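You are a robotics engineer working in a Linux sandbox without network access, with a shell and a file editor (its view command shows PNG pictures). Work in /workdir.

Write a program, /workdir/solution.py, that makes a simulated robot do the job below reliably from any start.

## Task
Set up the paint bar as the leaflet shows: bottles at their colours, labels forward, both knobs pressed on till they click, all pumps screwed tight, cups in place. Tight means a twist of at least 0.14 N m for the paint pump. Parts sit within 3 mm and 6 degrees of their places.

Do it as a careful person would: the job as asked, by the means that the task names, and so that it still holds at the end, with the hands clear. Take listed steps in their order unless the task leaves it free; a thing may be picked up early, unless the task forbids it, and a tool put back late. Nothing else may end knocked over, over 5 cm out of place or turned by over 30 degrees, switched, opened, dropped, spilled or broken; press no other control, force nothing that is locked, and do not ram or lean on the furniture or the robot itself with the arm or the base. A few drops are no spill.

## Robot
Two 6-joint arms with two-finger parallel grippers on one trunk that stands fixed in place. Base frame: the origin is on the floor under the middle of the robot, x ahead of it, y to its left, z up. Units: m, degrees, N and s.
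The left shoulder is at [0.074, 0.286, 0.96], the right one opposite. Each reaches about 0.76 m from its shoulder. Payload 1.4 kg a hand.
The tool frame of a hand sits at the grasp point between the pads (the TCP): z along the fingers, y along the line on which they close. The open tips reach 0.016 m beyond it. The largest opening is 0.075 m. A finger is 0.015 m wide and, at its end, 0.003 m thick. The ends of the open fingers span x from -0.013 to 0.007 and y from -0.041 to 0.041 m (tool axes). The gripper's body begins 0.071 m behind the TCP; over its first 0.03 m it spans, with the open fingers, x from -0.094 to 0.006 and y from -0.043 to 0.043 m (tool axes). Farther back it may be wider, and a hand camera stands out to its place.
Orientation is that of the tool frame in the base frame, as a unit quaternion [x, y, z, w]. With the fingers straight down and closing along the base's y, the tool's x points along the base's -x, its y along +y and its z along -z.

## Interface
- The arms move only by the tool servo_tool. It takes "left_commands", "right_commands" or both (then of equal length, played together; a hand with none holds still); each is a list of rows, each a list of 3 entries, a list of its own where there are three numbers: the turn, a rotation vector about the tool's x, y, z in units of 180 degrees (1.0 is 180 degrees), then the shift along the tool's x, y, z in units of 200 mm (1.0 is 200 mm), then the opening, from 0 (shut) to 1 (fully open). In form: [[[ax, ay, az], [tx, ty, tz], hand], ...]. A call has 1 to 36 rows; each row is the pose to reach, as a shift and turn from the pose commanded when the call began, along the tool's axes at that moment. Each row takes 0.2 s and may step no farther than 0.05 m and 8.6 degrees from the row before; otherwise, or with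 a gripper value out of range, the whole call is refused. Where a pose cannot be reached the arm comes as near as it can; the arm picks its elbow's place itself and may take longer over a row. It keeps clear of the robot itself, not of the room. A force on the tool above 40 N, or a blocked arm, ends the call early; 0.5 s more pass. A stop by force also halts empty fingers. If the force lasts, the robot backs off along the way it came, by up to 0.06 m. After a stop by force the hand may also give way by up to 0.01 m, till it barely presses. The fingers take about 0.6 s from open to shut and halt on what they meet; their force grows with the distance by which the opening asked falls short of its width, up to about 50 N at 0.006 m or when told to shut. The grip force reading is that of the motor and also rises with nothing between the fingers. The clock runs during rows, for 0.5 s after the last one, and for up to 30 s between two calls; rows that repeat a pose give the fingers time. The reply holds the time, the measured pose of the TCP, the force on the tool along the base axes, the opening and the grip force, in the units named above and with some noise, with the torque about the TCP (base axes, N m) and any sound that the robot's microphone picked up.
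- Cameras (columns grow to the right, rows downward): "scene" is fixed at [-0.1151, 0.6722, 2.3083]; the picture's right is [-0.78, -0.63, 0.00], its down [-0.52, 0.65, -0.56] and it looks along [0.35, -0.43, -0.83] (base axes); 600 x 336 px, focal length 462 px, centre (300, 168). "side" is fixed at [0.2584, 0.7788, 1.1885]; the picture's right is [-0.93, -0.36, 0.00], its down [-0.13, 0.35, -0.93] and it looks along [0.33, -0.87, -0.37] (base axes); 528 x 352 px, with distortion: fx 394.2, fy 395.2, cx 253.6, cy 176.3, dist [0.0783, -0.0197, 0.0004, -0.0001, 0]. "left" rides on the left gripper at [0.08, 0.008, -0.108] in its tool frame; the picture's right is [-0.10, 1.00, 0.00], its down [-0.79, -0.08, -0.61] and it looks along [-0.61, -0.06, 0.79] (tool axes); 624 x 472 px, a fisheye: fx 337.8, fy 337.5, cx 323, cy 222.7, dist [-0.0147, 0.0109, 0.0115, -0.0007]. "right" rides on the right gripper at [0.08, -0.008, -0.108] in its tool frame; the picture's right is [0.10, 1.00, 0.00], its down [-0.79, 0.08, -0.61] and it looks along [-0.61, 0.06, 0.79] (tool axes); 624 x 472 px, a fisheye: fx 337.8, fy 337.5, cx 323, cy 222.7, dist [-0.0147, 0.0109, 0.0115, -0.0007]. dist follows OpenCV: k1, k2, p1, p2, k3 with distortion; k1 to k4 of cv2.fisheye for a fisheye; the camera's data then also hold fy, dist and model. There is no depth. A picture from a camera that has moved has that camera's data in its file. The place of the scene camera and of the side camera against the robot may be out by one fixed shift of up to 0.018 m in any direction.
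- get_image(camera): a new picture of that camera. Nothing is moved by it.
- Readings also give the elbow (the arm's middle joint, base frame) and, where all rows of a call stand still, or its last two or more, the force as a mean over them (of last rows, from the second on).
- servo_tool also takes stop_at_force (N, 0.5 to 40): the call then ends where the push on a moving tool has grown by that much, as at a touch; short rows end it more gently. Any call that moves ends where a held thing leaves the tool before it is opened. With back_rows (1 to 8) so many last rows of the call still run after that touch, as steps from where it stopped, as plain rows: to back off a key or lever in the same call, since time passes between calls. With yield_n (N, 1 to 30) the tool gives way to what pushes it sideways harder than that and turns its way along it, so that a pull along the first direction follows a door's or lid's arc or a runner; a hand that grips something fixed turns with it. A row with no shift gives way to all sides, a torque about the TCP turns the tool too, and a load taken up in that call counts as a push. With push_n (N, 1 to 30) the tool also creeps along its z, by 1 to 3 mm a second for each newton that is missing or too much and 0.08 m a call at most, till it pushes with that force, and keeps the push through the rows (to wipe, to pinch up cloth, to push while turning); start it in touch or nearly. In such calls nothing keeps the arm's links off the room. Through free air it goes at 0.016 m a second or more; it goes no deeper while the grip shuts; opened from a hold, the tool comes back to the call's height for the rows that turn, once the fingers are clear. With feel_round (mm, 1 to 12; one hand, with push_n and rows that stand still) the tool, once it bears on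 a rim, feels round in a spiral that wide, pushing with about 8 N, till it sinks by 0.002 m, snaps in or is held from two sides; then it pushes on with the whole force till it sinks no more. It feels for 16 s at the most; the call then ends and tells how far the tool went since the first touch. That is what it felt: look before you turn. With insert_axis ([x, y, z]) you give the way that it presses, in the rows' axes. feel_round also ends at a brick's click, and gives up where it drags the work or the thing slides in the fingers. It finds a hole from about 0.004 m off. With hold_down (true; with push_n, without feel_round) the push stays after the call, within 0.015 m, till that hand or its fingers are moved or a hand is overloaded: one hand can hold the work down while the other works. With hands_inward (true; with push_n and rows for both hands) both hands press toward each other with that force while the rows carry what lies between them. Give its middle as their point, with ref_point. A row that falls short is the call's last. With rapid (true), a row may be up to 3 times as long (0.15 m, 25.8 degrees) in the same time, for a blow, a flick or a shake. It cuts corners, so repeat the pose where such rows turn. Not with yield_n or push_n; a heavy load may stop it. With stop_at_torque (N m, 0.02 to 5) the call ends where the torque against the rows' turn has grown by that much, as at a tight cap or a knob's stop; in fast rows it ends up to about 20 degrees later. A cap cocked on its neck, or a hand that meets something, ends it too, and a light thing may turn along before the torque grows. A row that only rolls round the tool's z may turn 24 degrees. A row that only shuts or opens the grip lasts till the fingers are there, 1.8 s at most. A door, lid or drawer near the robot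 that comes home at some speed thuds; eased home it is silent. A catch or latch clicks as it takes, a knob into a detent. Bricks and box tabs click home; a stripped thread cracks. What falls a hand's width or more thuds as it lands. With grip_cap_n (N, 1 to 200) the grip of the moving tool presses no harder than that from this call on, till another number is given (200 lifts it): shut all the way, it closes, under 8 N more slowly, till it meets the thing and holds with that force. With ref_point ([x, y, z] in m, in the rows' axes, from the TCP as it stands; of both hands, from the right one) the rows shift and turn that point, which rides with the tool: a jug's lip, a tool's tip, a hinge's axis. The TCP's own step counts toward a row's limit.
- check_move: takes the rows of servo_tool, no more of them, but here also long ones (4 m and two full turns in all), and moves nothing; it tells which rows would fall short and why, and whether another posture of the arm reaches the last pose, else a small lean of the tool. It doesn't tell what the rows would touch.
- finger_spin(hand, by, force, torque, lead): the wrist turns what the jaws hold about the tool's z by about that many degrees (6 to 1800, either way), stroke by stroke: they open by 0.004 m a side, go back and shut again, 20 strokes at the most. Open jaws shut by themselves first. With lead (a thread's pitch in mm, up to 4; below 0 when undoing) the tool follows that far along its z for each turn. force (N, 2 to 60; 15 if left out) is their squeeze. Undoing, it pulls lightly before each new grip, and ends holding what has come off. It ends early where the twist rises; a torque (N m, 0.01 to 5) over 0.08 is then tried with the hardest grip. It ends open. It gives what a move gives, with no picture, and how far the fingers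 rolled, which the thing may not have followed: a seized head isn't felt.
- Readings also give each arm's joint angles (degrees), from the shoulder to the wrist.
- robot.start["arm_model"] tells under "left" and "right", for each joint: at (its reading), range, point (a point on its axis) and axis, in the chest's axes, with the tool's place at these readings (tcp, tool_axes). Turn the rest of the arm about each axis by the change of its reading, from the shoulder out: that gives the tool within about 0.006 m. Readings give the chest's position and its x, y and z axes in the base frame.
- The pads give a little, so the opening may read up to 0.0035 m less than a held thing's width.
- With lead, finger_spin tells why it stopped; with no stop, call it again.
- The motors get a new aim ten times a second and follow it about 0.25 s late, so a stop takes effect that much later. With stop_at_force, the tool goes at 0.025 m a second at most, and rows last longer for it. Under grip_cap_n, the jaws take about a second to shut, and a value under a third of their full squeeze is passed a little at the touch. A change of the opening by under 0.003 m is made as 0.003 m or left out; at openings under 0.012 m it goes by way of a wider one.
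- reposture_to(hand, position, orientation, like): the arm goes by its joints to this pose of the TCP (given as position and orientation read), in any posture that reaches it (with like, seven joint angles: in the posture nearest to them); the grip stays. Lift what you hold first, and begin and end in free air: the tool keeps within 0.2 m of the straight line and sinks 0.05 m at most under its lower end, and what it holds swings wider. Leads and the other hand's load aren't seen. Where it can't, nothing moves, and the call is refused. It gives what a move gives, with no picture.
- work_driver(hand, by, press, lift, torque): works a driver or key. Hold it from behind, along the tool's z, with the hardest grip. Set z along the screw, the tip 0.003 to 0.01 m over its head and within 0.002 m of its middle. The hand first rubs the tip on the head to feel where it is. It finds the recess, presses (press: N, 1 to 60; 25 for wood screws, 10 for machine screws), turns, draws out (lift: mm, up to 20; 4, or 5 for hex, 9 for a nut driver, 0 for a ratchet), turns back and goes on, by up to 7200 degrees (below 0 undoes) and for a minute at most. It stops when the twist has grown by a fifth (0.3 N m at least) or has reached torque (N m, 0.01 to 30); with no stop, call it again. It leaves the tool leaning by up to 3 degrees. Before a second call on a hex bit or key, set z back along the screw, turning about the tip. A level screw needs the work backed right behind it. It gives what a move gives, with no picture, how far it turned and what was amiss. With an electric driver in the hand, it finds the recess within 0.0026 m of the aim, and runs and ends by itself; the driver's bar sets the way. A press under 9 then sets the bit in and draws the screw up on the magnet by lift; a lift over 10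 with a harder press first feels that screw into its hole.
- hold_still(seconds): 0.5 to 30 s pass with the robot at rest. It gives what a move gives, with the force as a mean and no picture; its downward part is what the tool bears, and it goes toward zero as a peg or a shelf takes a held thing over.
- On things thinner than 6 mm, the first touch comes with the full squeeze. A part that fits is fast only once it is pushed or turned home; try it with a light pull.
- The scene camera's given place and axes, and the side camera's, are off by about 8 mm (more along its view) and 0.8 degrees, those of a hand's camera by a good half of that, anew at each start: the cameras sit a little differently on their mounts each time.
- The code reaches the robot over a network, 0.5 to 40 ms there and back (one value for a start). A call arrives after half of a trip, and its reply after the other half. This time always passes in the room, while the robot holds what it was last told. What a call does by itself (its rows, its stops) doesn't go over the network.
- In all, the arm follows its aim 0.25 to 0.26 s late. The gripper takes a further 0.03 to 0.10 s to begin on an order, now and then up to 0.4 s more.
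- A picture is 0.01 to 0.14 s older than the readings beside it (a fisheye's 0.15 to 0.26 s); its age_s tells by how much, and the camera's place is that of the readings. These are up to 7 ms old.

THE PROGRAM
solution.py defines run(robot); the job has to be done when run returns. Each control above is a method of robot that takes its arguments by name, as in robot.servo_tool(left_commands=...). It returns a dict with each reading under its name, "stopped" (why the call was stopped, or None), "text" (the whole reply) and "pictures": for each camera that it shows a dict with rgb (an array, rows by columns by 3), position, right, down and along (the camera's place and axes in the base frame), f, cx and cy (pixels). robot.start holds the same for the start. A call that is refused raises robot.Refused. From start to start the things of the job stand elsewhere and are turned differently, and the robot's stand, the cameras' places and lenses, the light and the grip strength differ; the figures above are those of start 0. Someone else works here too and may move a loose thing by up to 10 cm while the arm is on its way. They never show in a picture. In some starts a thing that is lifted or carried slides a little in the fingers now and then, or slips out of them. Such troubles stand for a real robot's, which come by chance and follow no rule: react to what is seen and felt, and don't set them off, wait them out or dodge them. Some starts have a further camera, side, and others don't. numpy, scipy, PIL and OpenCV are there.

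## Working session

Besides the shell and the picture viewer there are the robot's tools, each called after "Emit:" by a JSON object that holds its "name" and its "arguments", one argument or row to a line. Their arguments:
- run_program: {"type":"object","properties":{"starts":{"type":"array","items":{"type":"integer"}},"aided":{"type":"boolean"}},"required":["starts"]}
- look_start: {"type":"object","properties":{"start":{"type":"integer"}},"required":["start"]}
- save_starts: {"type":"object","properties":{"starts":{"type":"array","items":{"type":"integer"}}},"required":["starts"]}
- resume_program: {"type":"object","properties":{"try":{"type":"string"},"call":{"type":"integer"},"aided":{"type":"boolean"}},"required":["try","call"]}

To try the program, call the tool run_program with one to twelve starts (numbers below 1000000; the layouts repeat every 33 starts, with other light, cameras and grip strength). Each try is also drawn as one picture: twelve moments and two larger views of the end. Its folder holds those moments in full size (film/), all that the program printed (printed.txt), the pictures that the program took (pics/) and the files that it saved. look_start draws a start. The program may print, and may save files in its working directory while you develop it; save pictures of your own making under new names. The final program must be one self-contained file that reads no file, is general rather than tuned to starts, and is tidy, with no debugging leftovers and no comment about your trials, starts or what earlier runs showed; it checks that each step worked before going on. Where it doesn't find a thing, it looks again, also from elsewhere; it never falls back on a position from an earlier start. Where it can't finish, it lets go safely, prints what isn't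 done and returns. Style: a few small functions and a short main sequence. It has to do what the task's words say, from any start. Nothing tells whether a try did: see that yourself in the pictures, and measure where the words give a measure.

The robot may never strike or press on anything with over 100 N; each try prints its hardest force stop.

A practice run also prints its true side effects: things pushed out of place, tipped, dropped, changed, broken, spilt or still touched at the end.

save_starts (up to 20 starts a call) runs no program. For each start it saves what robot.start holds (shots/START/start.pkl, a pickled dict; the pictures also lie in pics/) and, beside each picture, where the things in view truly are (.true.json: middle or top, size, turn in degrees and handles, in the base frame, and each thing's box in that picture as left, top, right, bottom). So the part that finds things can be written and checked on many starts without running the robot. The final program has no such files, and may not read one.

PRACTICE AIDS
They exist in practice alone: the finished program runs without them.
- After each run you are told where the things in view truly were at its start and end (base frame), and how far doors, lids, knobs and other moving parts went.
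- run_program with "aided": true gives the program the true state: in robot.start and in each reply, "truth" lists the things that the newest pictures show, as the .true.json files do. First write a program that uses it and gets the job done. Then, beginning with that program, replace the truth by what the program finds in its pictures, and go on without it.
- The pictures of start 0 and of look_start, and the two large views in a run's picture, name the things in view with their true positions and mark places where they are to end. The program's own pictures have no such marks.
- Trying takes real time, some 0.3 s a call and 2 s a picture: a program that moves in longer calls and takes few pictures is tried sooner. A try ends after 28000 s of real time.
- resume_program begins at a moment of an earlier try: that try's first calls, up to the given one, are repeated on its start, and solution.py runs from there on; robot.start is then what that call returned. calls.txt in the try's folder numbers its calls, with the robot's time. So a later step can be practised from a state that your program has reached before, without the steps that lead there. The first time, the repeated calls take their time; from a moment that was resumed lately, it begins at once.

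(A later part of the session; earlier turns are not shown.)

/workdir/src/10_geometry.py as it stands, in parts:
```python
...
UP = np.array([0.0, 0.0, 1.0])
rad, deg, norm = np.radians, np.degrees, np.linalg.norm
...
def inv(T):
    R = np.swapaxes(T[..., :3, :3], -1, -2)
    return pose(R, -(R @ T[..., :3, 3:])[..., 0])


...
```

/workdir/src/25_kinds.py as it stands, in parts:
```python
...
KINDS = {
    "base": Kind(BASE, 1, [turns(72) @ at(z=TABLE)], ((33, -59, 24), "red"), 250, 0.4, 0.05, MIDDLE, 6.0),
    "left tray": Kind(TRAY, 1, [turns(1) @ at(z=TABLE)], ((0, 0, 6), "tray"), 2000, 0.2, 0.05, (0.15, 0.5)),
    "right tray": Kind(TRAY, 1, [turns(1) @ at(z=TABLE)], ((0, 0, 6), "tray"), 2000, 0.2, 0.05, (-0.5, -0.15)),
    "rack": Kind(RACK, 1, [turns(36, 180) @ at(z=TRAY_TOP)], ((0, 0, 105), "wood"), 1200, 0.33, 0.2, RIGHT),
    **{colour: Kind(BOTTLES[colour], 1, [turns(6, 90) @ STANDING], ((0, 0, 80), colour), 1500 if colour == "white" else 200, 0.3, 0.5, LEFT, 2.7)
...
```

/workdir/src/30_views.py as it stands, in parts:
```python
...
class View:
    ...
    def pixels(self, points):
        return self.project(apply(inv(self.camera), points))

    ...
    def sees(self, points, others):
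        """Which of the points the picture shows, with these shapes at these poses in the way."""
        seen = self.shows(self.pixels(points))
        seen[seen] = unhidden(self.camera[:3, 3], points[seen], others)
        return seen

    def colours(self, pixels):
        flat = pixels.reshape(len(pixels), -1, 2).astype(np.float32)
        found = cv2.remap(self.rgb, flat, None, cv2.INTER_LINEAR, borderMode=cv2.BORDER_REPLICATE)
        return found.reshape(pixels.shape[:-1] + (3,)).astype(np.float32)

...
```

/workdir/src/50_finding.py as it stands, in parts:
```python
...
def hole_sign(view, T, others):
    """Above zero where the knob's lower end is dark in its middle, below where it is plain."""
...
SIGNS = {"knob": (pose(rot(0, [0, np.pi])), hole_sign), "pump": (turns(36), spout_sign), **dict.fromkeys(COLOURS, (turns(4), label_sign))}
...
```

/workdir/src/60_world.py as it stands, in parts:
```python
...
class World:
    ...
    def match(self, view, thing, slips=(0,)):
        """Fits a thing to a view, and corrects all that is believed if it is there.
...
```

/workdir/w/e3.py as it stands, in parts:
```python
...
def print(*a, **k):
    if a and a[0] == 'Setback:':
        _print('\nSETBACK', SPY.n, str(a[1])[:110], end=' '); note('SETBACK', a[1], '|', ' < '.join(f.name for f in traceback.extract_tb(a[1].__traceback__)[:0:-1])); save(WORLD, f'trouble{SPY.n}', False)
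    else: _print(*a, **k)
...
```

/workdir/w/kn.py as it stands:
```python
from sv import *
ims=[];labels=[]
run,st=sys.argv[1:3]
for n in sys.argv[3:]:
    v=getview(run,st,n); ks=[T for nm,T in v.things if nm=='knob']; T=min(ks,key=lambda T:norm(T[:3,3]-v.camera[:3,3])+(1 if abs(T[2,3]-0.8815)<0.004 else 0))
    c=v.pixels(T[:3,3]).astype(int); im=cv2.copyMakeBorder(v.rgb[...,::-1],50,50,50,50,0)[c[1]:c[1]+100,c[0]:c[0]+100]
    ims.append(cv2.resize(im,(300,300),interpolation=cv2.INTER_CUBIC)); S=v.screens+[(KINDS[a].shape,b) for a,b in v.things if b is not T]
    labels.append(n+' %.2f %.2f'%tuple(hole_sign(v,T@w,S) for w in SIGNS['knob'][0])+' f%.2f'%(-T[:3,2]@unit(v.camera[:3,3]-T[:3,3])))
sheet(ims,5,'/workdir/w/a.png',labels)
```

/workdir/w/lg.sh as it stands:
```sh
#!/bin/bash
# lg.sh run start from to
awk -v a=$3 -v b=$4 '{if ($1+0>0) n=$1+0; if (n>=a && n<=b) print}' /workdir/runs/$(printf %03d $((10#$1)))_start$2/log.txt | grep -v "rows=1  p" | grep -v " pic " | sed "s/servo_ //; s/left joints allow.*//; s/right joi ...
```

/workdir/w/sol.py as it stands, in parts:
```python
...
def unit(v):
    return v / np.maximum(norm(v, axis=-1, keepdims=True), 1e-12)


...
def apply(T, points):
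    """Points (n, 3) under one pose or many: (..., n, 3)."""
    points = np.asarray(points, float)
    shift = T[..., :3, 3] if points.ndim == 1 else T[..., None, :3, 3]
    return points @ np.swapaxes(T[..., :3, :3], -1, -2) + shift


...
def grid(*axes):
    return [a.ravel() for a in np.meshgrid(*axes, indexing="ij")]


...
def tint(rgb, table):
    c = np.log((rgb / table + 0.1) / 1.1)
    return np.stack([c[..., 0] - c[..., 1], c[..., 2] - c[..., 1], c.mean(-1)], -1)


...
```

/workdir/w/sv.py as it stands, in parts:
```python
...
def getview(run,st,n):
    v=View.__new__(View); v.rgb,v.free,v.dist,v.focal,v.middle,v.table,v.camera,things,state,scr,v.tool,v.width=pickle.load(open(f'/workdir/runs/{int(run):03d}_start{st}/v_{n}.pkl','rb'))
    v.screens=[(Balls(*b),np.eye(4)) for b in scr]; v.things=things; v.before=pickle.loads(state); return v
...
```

View /workdir/w/a.png

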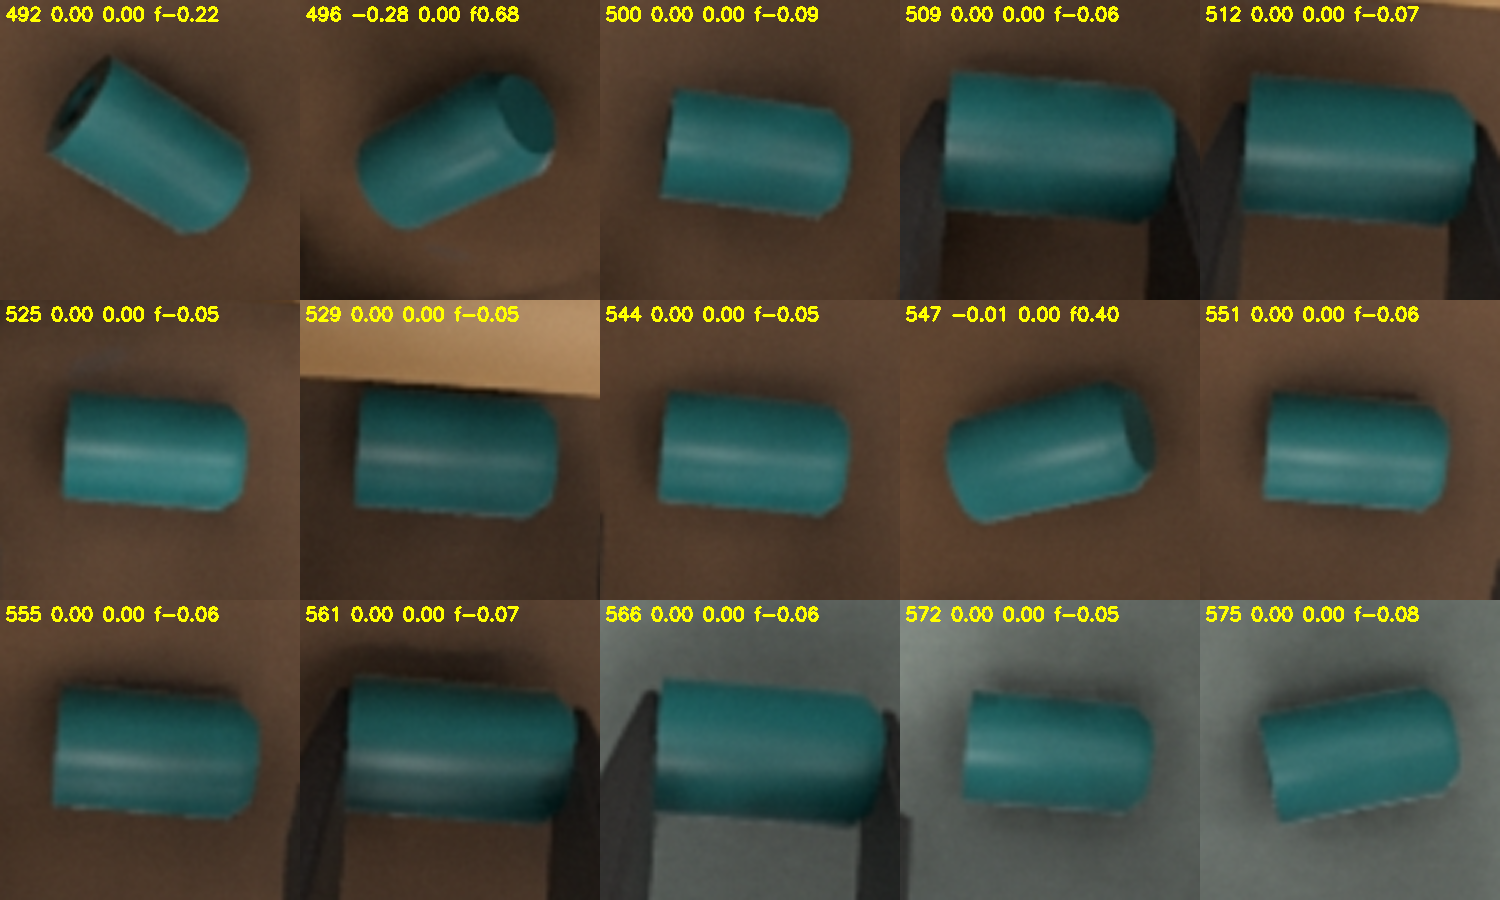

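```bash
cd /workdir/w && cat > kn2.py <<'E'
from sv import *
import glob,re
def corner_sign(view, T, others):
    sight = unit(apply(inv(T), view.camera[:3, 3]))
    radius, end, limb, spot = (a for a in grid([1], (-1, 1), (-1, 1), (-1, 0, 1)))
    across = unit(np.cross(sight, UP))
    points = apply(T, np.outer(limb * (0.0084 + 0.0005 * spot), across) + np.outer(end * (0.0137 - 0.0005 * spot), UP))
    if not view.sees(points, others).all(): return 0.0
    teal = -tint(view.colours(view.pixels(points)), view.table)[:, 0]
    return teal.reshape(2,2,3).mean(-1), sight[2], norm(T[:3,3]-view.camera[:3,3])
for st,a,b in ((4,487,640),(17,352,620)):
  for line in open(f'/workdir/runs/016_start{st}/log.txt'):
    m=re.match(r'# look (\d+) . (?:bas \S+ )?kno',line)
    if m and a<=int(m[1])<=b:
        v=getview(16,st,m[1]); ks=[T for nm,T in v.things if nm=='knob']; T=min(ks,key=lambda T:norm(T[:3,3]-v.camera[:3,3])+(1 if abs(T[2,3]-0.8815)<0.004 else 0))
        S=v.screens+[(KINDS[a].shape,b) for a,b in v.things if b is not T]; r=corner_sign(v,T,S)
        if r: print(st,m[1],r[0].ravel(),'diff %.2f'%(r[0][0].mean()-r[0][1].mean()),'facing %.2f d %.2f'%r[1:],'hole %.2f %.2f'%tuple(hole_sign(v,T@w,S) for w in SIGNS['knob'][0]))
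E
python kn2.py | head -60
```

```text
(no output)
```

```bash
cd /workdir/w && sed -i 's/if not view.sees(points, others).all(): return 0.0/if not view.sees(points, [o for o in others]).all(): return 0.0/' kn2.py && python kn2.py 2>&1 | head; grep -c "^# look" ../runs/016_start4/log.txt; grep "^# look" ../runs/016_start4/log.txt | sed -n 100,102p;  grep "look 492" ../runs/016_start4/log.txt | cat -A | cut -c1-80
```

```text
0
#  look 492 r kno 0.57/30!(1)$
```

```bash
cd /workdir/w && sed -i "s/r'# look /r'#  look /" kn2.py && python kn2.py 2>&1 | head -50
```

```text
4 492 [ 0.07 -0.25  0.4   0.19] diff -0.39 facing 0.22 d 0.17 hole 0.00 0.00
4 496 [0.34 0.29 0.38 0.4 ] diff -0.08 facing -0.68 d 0.17 hole -0.28 0.00
4 500 [0.11 0.09 0.48 0.37] diff -0.33 facing 0.09 d 0.17 hole 0.00 0.00
4 504 [ 0.14 -0.    0.53  0.42] diff -0.41 facing 0.06 d 0.16 hole 0.00 0.00
4 518 [0.06 0.03 0.38 0.5 ] diff -0.39 facing 0.06 d 0.17 hole 0.00 0.00
4 521 [0.03 0.01 0.46 0.56] diff -0.49 facing 0.01 d 0.17 hole 0.00 0.00
4 525 [0.02 0.06 0.4  0.43] diff -0.37 facing 0.05 d 0.18 hole 0.00 0.00
4 529 [-0.02 -0.03  0.32  0.43] diff -0.40 facing 0.05 d 0.16 hole 0.00 0.00
4 544 [0.09 0.1  0.45 0.42] diff -0.35 facing 0.05 d 0.17 hole 0.00 0.00
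4 547 [0.05 0.1  0.44 0.41] diff -0.35 facing -0.40 d 0.17 hole -0.01 0.00
4 551 [0.14 0.05 0.42 0.36] diff -0.30 facing 0.06 d 0.18 hole 0.00 0.00
4 555 [0.07 0.04 0.35 0.44] diff -0.34 facing 0.06 d 0.16 hole 0.00 0.00
4 572 [0.43 0.3  0.34 0.43] diff -0.02 facing 0.05 d 0.17 hole 0.00 0.00
4 575 [0.44 0.35 0.35 0.31] diff 0.07 facing 0.08 d 0.17 hole 0.00 0.00
4 579 [0.28 0.16 0.69 0.38] diff -0.32 facing -0.18 d 0.18 hole 0.00 0.00
4 582 [0.28 0.32 0.45 0.44] diff -0.15 facing -0.24 d 0.16 hole 0.00 0.00
17 357 [0.05 0.05 0.35 0.48] diff -0.37 facing -0.46 d 0.17 hole 0.01 0.00
17 360 [0.39 0.24 0.19 0.17] diff 0.14 facing 0.40 d 0.17 hole 0.00 -0.10
17 419 [0.17 0.05 0.39 0.4 ] diff -0.29 facing 0.09 d 0.17 hole 0.00 0.00
17 423 [ 0.08 -0.07  0.57  0.38] diff -0.47 facing -0.05 d 0.17 hole 0.00 0.00
17 427 [-0.02 -0.01  0.43  0.41] diff -0.43 facing 0.02 d 0.15 hole 0.00 0.00
17 443 [0.18 0.2  0.37 0.48] diff -0.23 facing -0.05 d 0.17 hole 0.00 0.00
17 446 [0.16 0.16 0.41 0.42] diff -0.25 facing 0.02 d 0.17 hole 0.00 0.00
17 450 [0.29 0.25 0.28 0.27] diff -0.01 facing -0.03 d 0.18 hole 0.00 0.00
17 454 [0.22 0.32 0.31 0.34] diff -0.06 facing -0.02 d 0.16 hole 0.00 0.00
17 469 [0.27 0.36 0.26 0.3 ] diff 0.03 facing -0.02 d 0.17 hole 0.00 0.00
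17 472 [0.14 0.14 0.36 0.37] diff -0.23 facing 0.54 d 0.17 hole 0.00 0.22
17 476 [0.19 0.27 0.2  0.3 ] diff -0.02 facing 0.42 d 0.22 hole 0.00 -0.04
17 480 [0.14 0.02 0.51 0.26] diff -0.30 facing 0.82 d 0.17 hole 0.00 0.62
17 482 [0.15 0.03 0.53 0.26] diff -0.30 facing 0.82 d 0.17 hole 0.00 0.61
17 487 [0.28 0.22 0.33 0.25] diff -0.04 facing -0.01 d 0.17 hole 0.00 0.00
17 491 [0.25 0.19 0.28 0.24] diff -0.04 facing -0.00 d 0.16 hole 0.00 0.00
17 506 [-0.07  0.04  0.36  0.45] diff -0.42 facing -0.02 d 0.17 hole 0.00 0.00
17 509 [0.14 0.05 0.31 0.42] diff -0.27 facing -0.74 d 0.17 hole 0.48 0.00
17 513 [-0.13 -0.07  0.33  0.37] diff -0.45 facing -0.01 d 0.18 hole 0.00 0.00
17 517 [-0.17 -0.08  0.3   0.38] diff -0.47 facing -0.01 d 0.16 hole 0.00 0.00
17 533 [-0.01 -0.05  0.42  0.31] diff -0.40 facing 0.00 d 0.17 hole 0.00 0.00
17 591 [0.16 0.27 0.35 0.34] diff -0.13 facing -0.54 d 0.17 hole -0.20 0.00
17 594 [0.34 0.47 0.25 0.28] diff 0.14 facing -0.87 d 0.17 hole 0.18 0.00
17 598 [0.3  0.48 0.32 0.43] diff 0.02 facing -0.65 d 0.17 hole 0.26 0.00
17 602 [0.33 0.43 0.34 0.29] diff 0.06 facing -0.69 d 0.15 hole 0.17 0.00
17 617 [0.22 0.38 0.26 0.32] diff 0.01 facing -0.68 d 0.17 hole -0.22 0.00
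17 620 [0.21 0.4  0.42 0.37] diff -0.09 facing -0.60 d 0.17 hole -0.01 0.00
```

```bash
cd /workdir/w && sed -i "s/labels.append(n+/labels.append(n+''+/" kn.py && python kn.py 16 17 357 360 450 472 476 480 509 591 594 598 602 617 620 && bash lg.sh 016 17 352 704 | grep "^#" | grep -v look | cut -c1-130
```

```text
# done knob true [-143. 31. 141.] yaw 84 tilt 0 z [0.866, 0.896] | mine [-143.6 30.6 141. ] yaw -180.0 tilt 0.1
# [knob5] call 352 t=450 cpu=44
# SETBACK there is no way to take the knob | fetch < install
# [trouble360] call 360 t=464 cpu=45
# missing [('pump', 1)]
# take knob right cost 7.2 tilt 30 w 18 signs [ 0.3 -0.3]
# width 16.8 knob true [-143. 31. 141.] yaw 84 tilt 0 z [0.866, 0.896] | mine [312.7 69. 20.9] yaw -86.1 tilt 89.4
# take knob right cost 3.9 tilt 19 w 29 signs [ 0.3 -0.3]
# width 29.3 knob true [-143. 31. 141.] yaw 84 tilt 0 z [0.866, 0.896] | mine [462.5 54.9 13. ] yaw -99.4 tilt 90.1
# take knob right cost 3.4 tilt 10 w 29 signs [ 0.3 -0.1]
# width 29.3 knob true [-143. 31. 141.] yaw 84 tilt 0 z [0.866, 0.896] | mine [138. 120.8 15.1] yaw -73.4 tilt 88.7
# take knob right cost 3.0 tilt 10 w 29 signs [ 0.7 -0.1]
# width 29.3 knob true [-143. 31. 141.] yaw 84 tilt 0 z [0.866, 0.896] | mine [256.6 -17.1 24.6] yaw -19.0 tilt 91.2
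# SETBACK there is no way to seat the knob | fetch < install
# [trouble533] call 533 t=671 cpu=61
# missing []
# take knob right cost 3.4 tilt 9 w 18 signs [ 0.5 -0.1]
# width 16.8 knob true [-143. 31. 141.] yaw 84 tilt 0 z [0.866, 0.896] | mine [236.5 125.6 23.4] yaw -90.0 tilt 97.2
# take knob right cost 3.5 tilt 27 w 18 signs [ 1. -0.1]
# width 16.8 knob true [-143. 31. 141.] yaw 84 tilt 0 z [0.866, 0.896] | mine [271.7 49.9 26.7] yaw -94.0 tilt 94.6
# take knob right cost 2.0 tilt 42 w 18 signs [-0.1 -0.8]
# width 16.8 knob true [-143. 31. 141.] yaw 84 tilt 0 z [0.866, 0.896] | mine [287.2 160.6 25.1] yaw -92.1 tilt 87.1
# peck [0. 0.] sunk 8.2
# sits -0.5 knob true [-143. 31. 141.] yaw 84 tilt 0 z [0.866, 0.896] | mine [142.5 31.2 141. ] yaw -180.0 tilt 0.4
# sits -0.2
# press 8 [-0.8 -0.5 -0.7] [ 0.2 0.7 10.8] None
# press 14 [-1.1 -0.5 -1.1] [ 0.2 -0.5 14. ] None
# press 20 [-1.3 -0.6 -2.3] [-1.4 0.8 17.6] snap
# done knob true [-143. 31. 141.] yaw 84 tilt 0 z [0.866, 0.896] | mine [143.1 30.7 141.3] yaw -180.0 tilt 0.3
# [knob6] call 704 t=866 cpu=77
```

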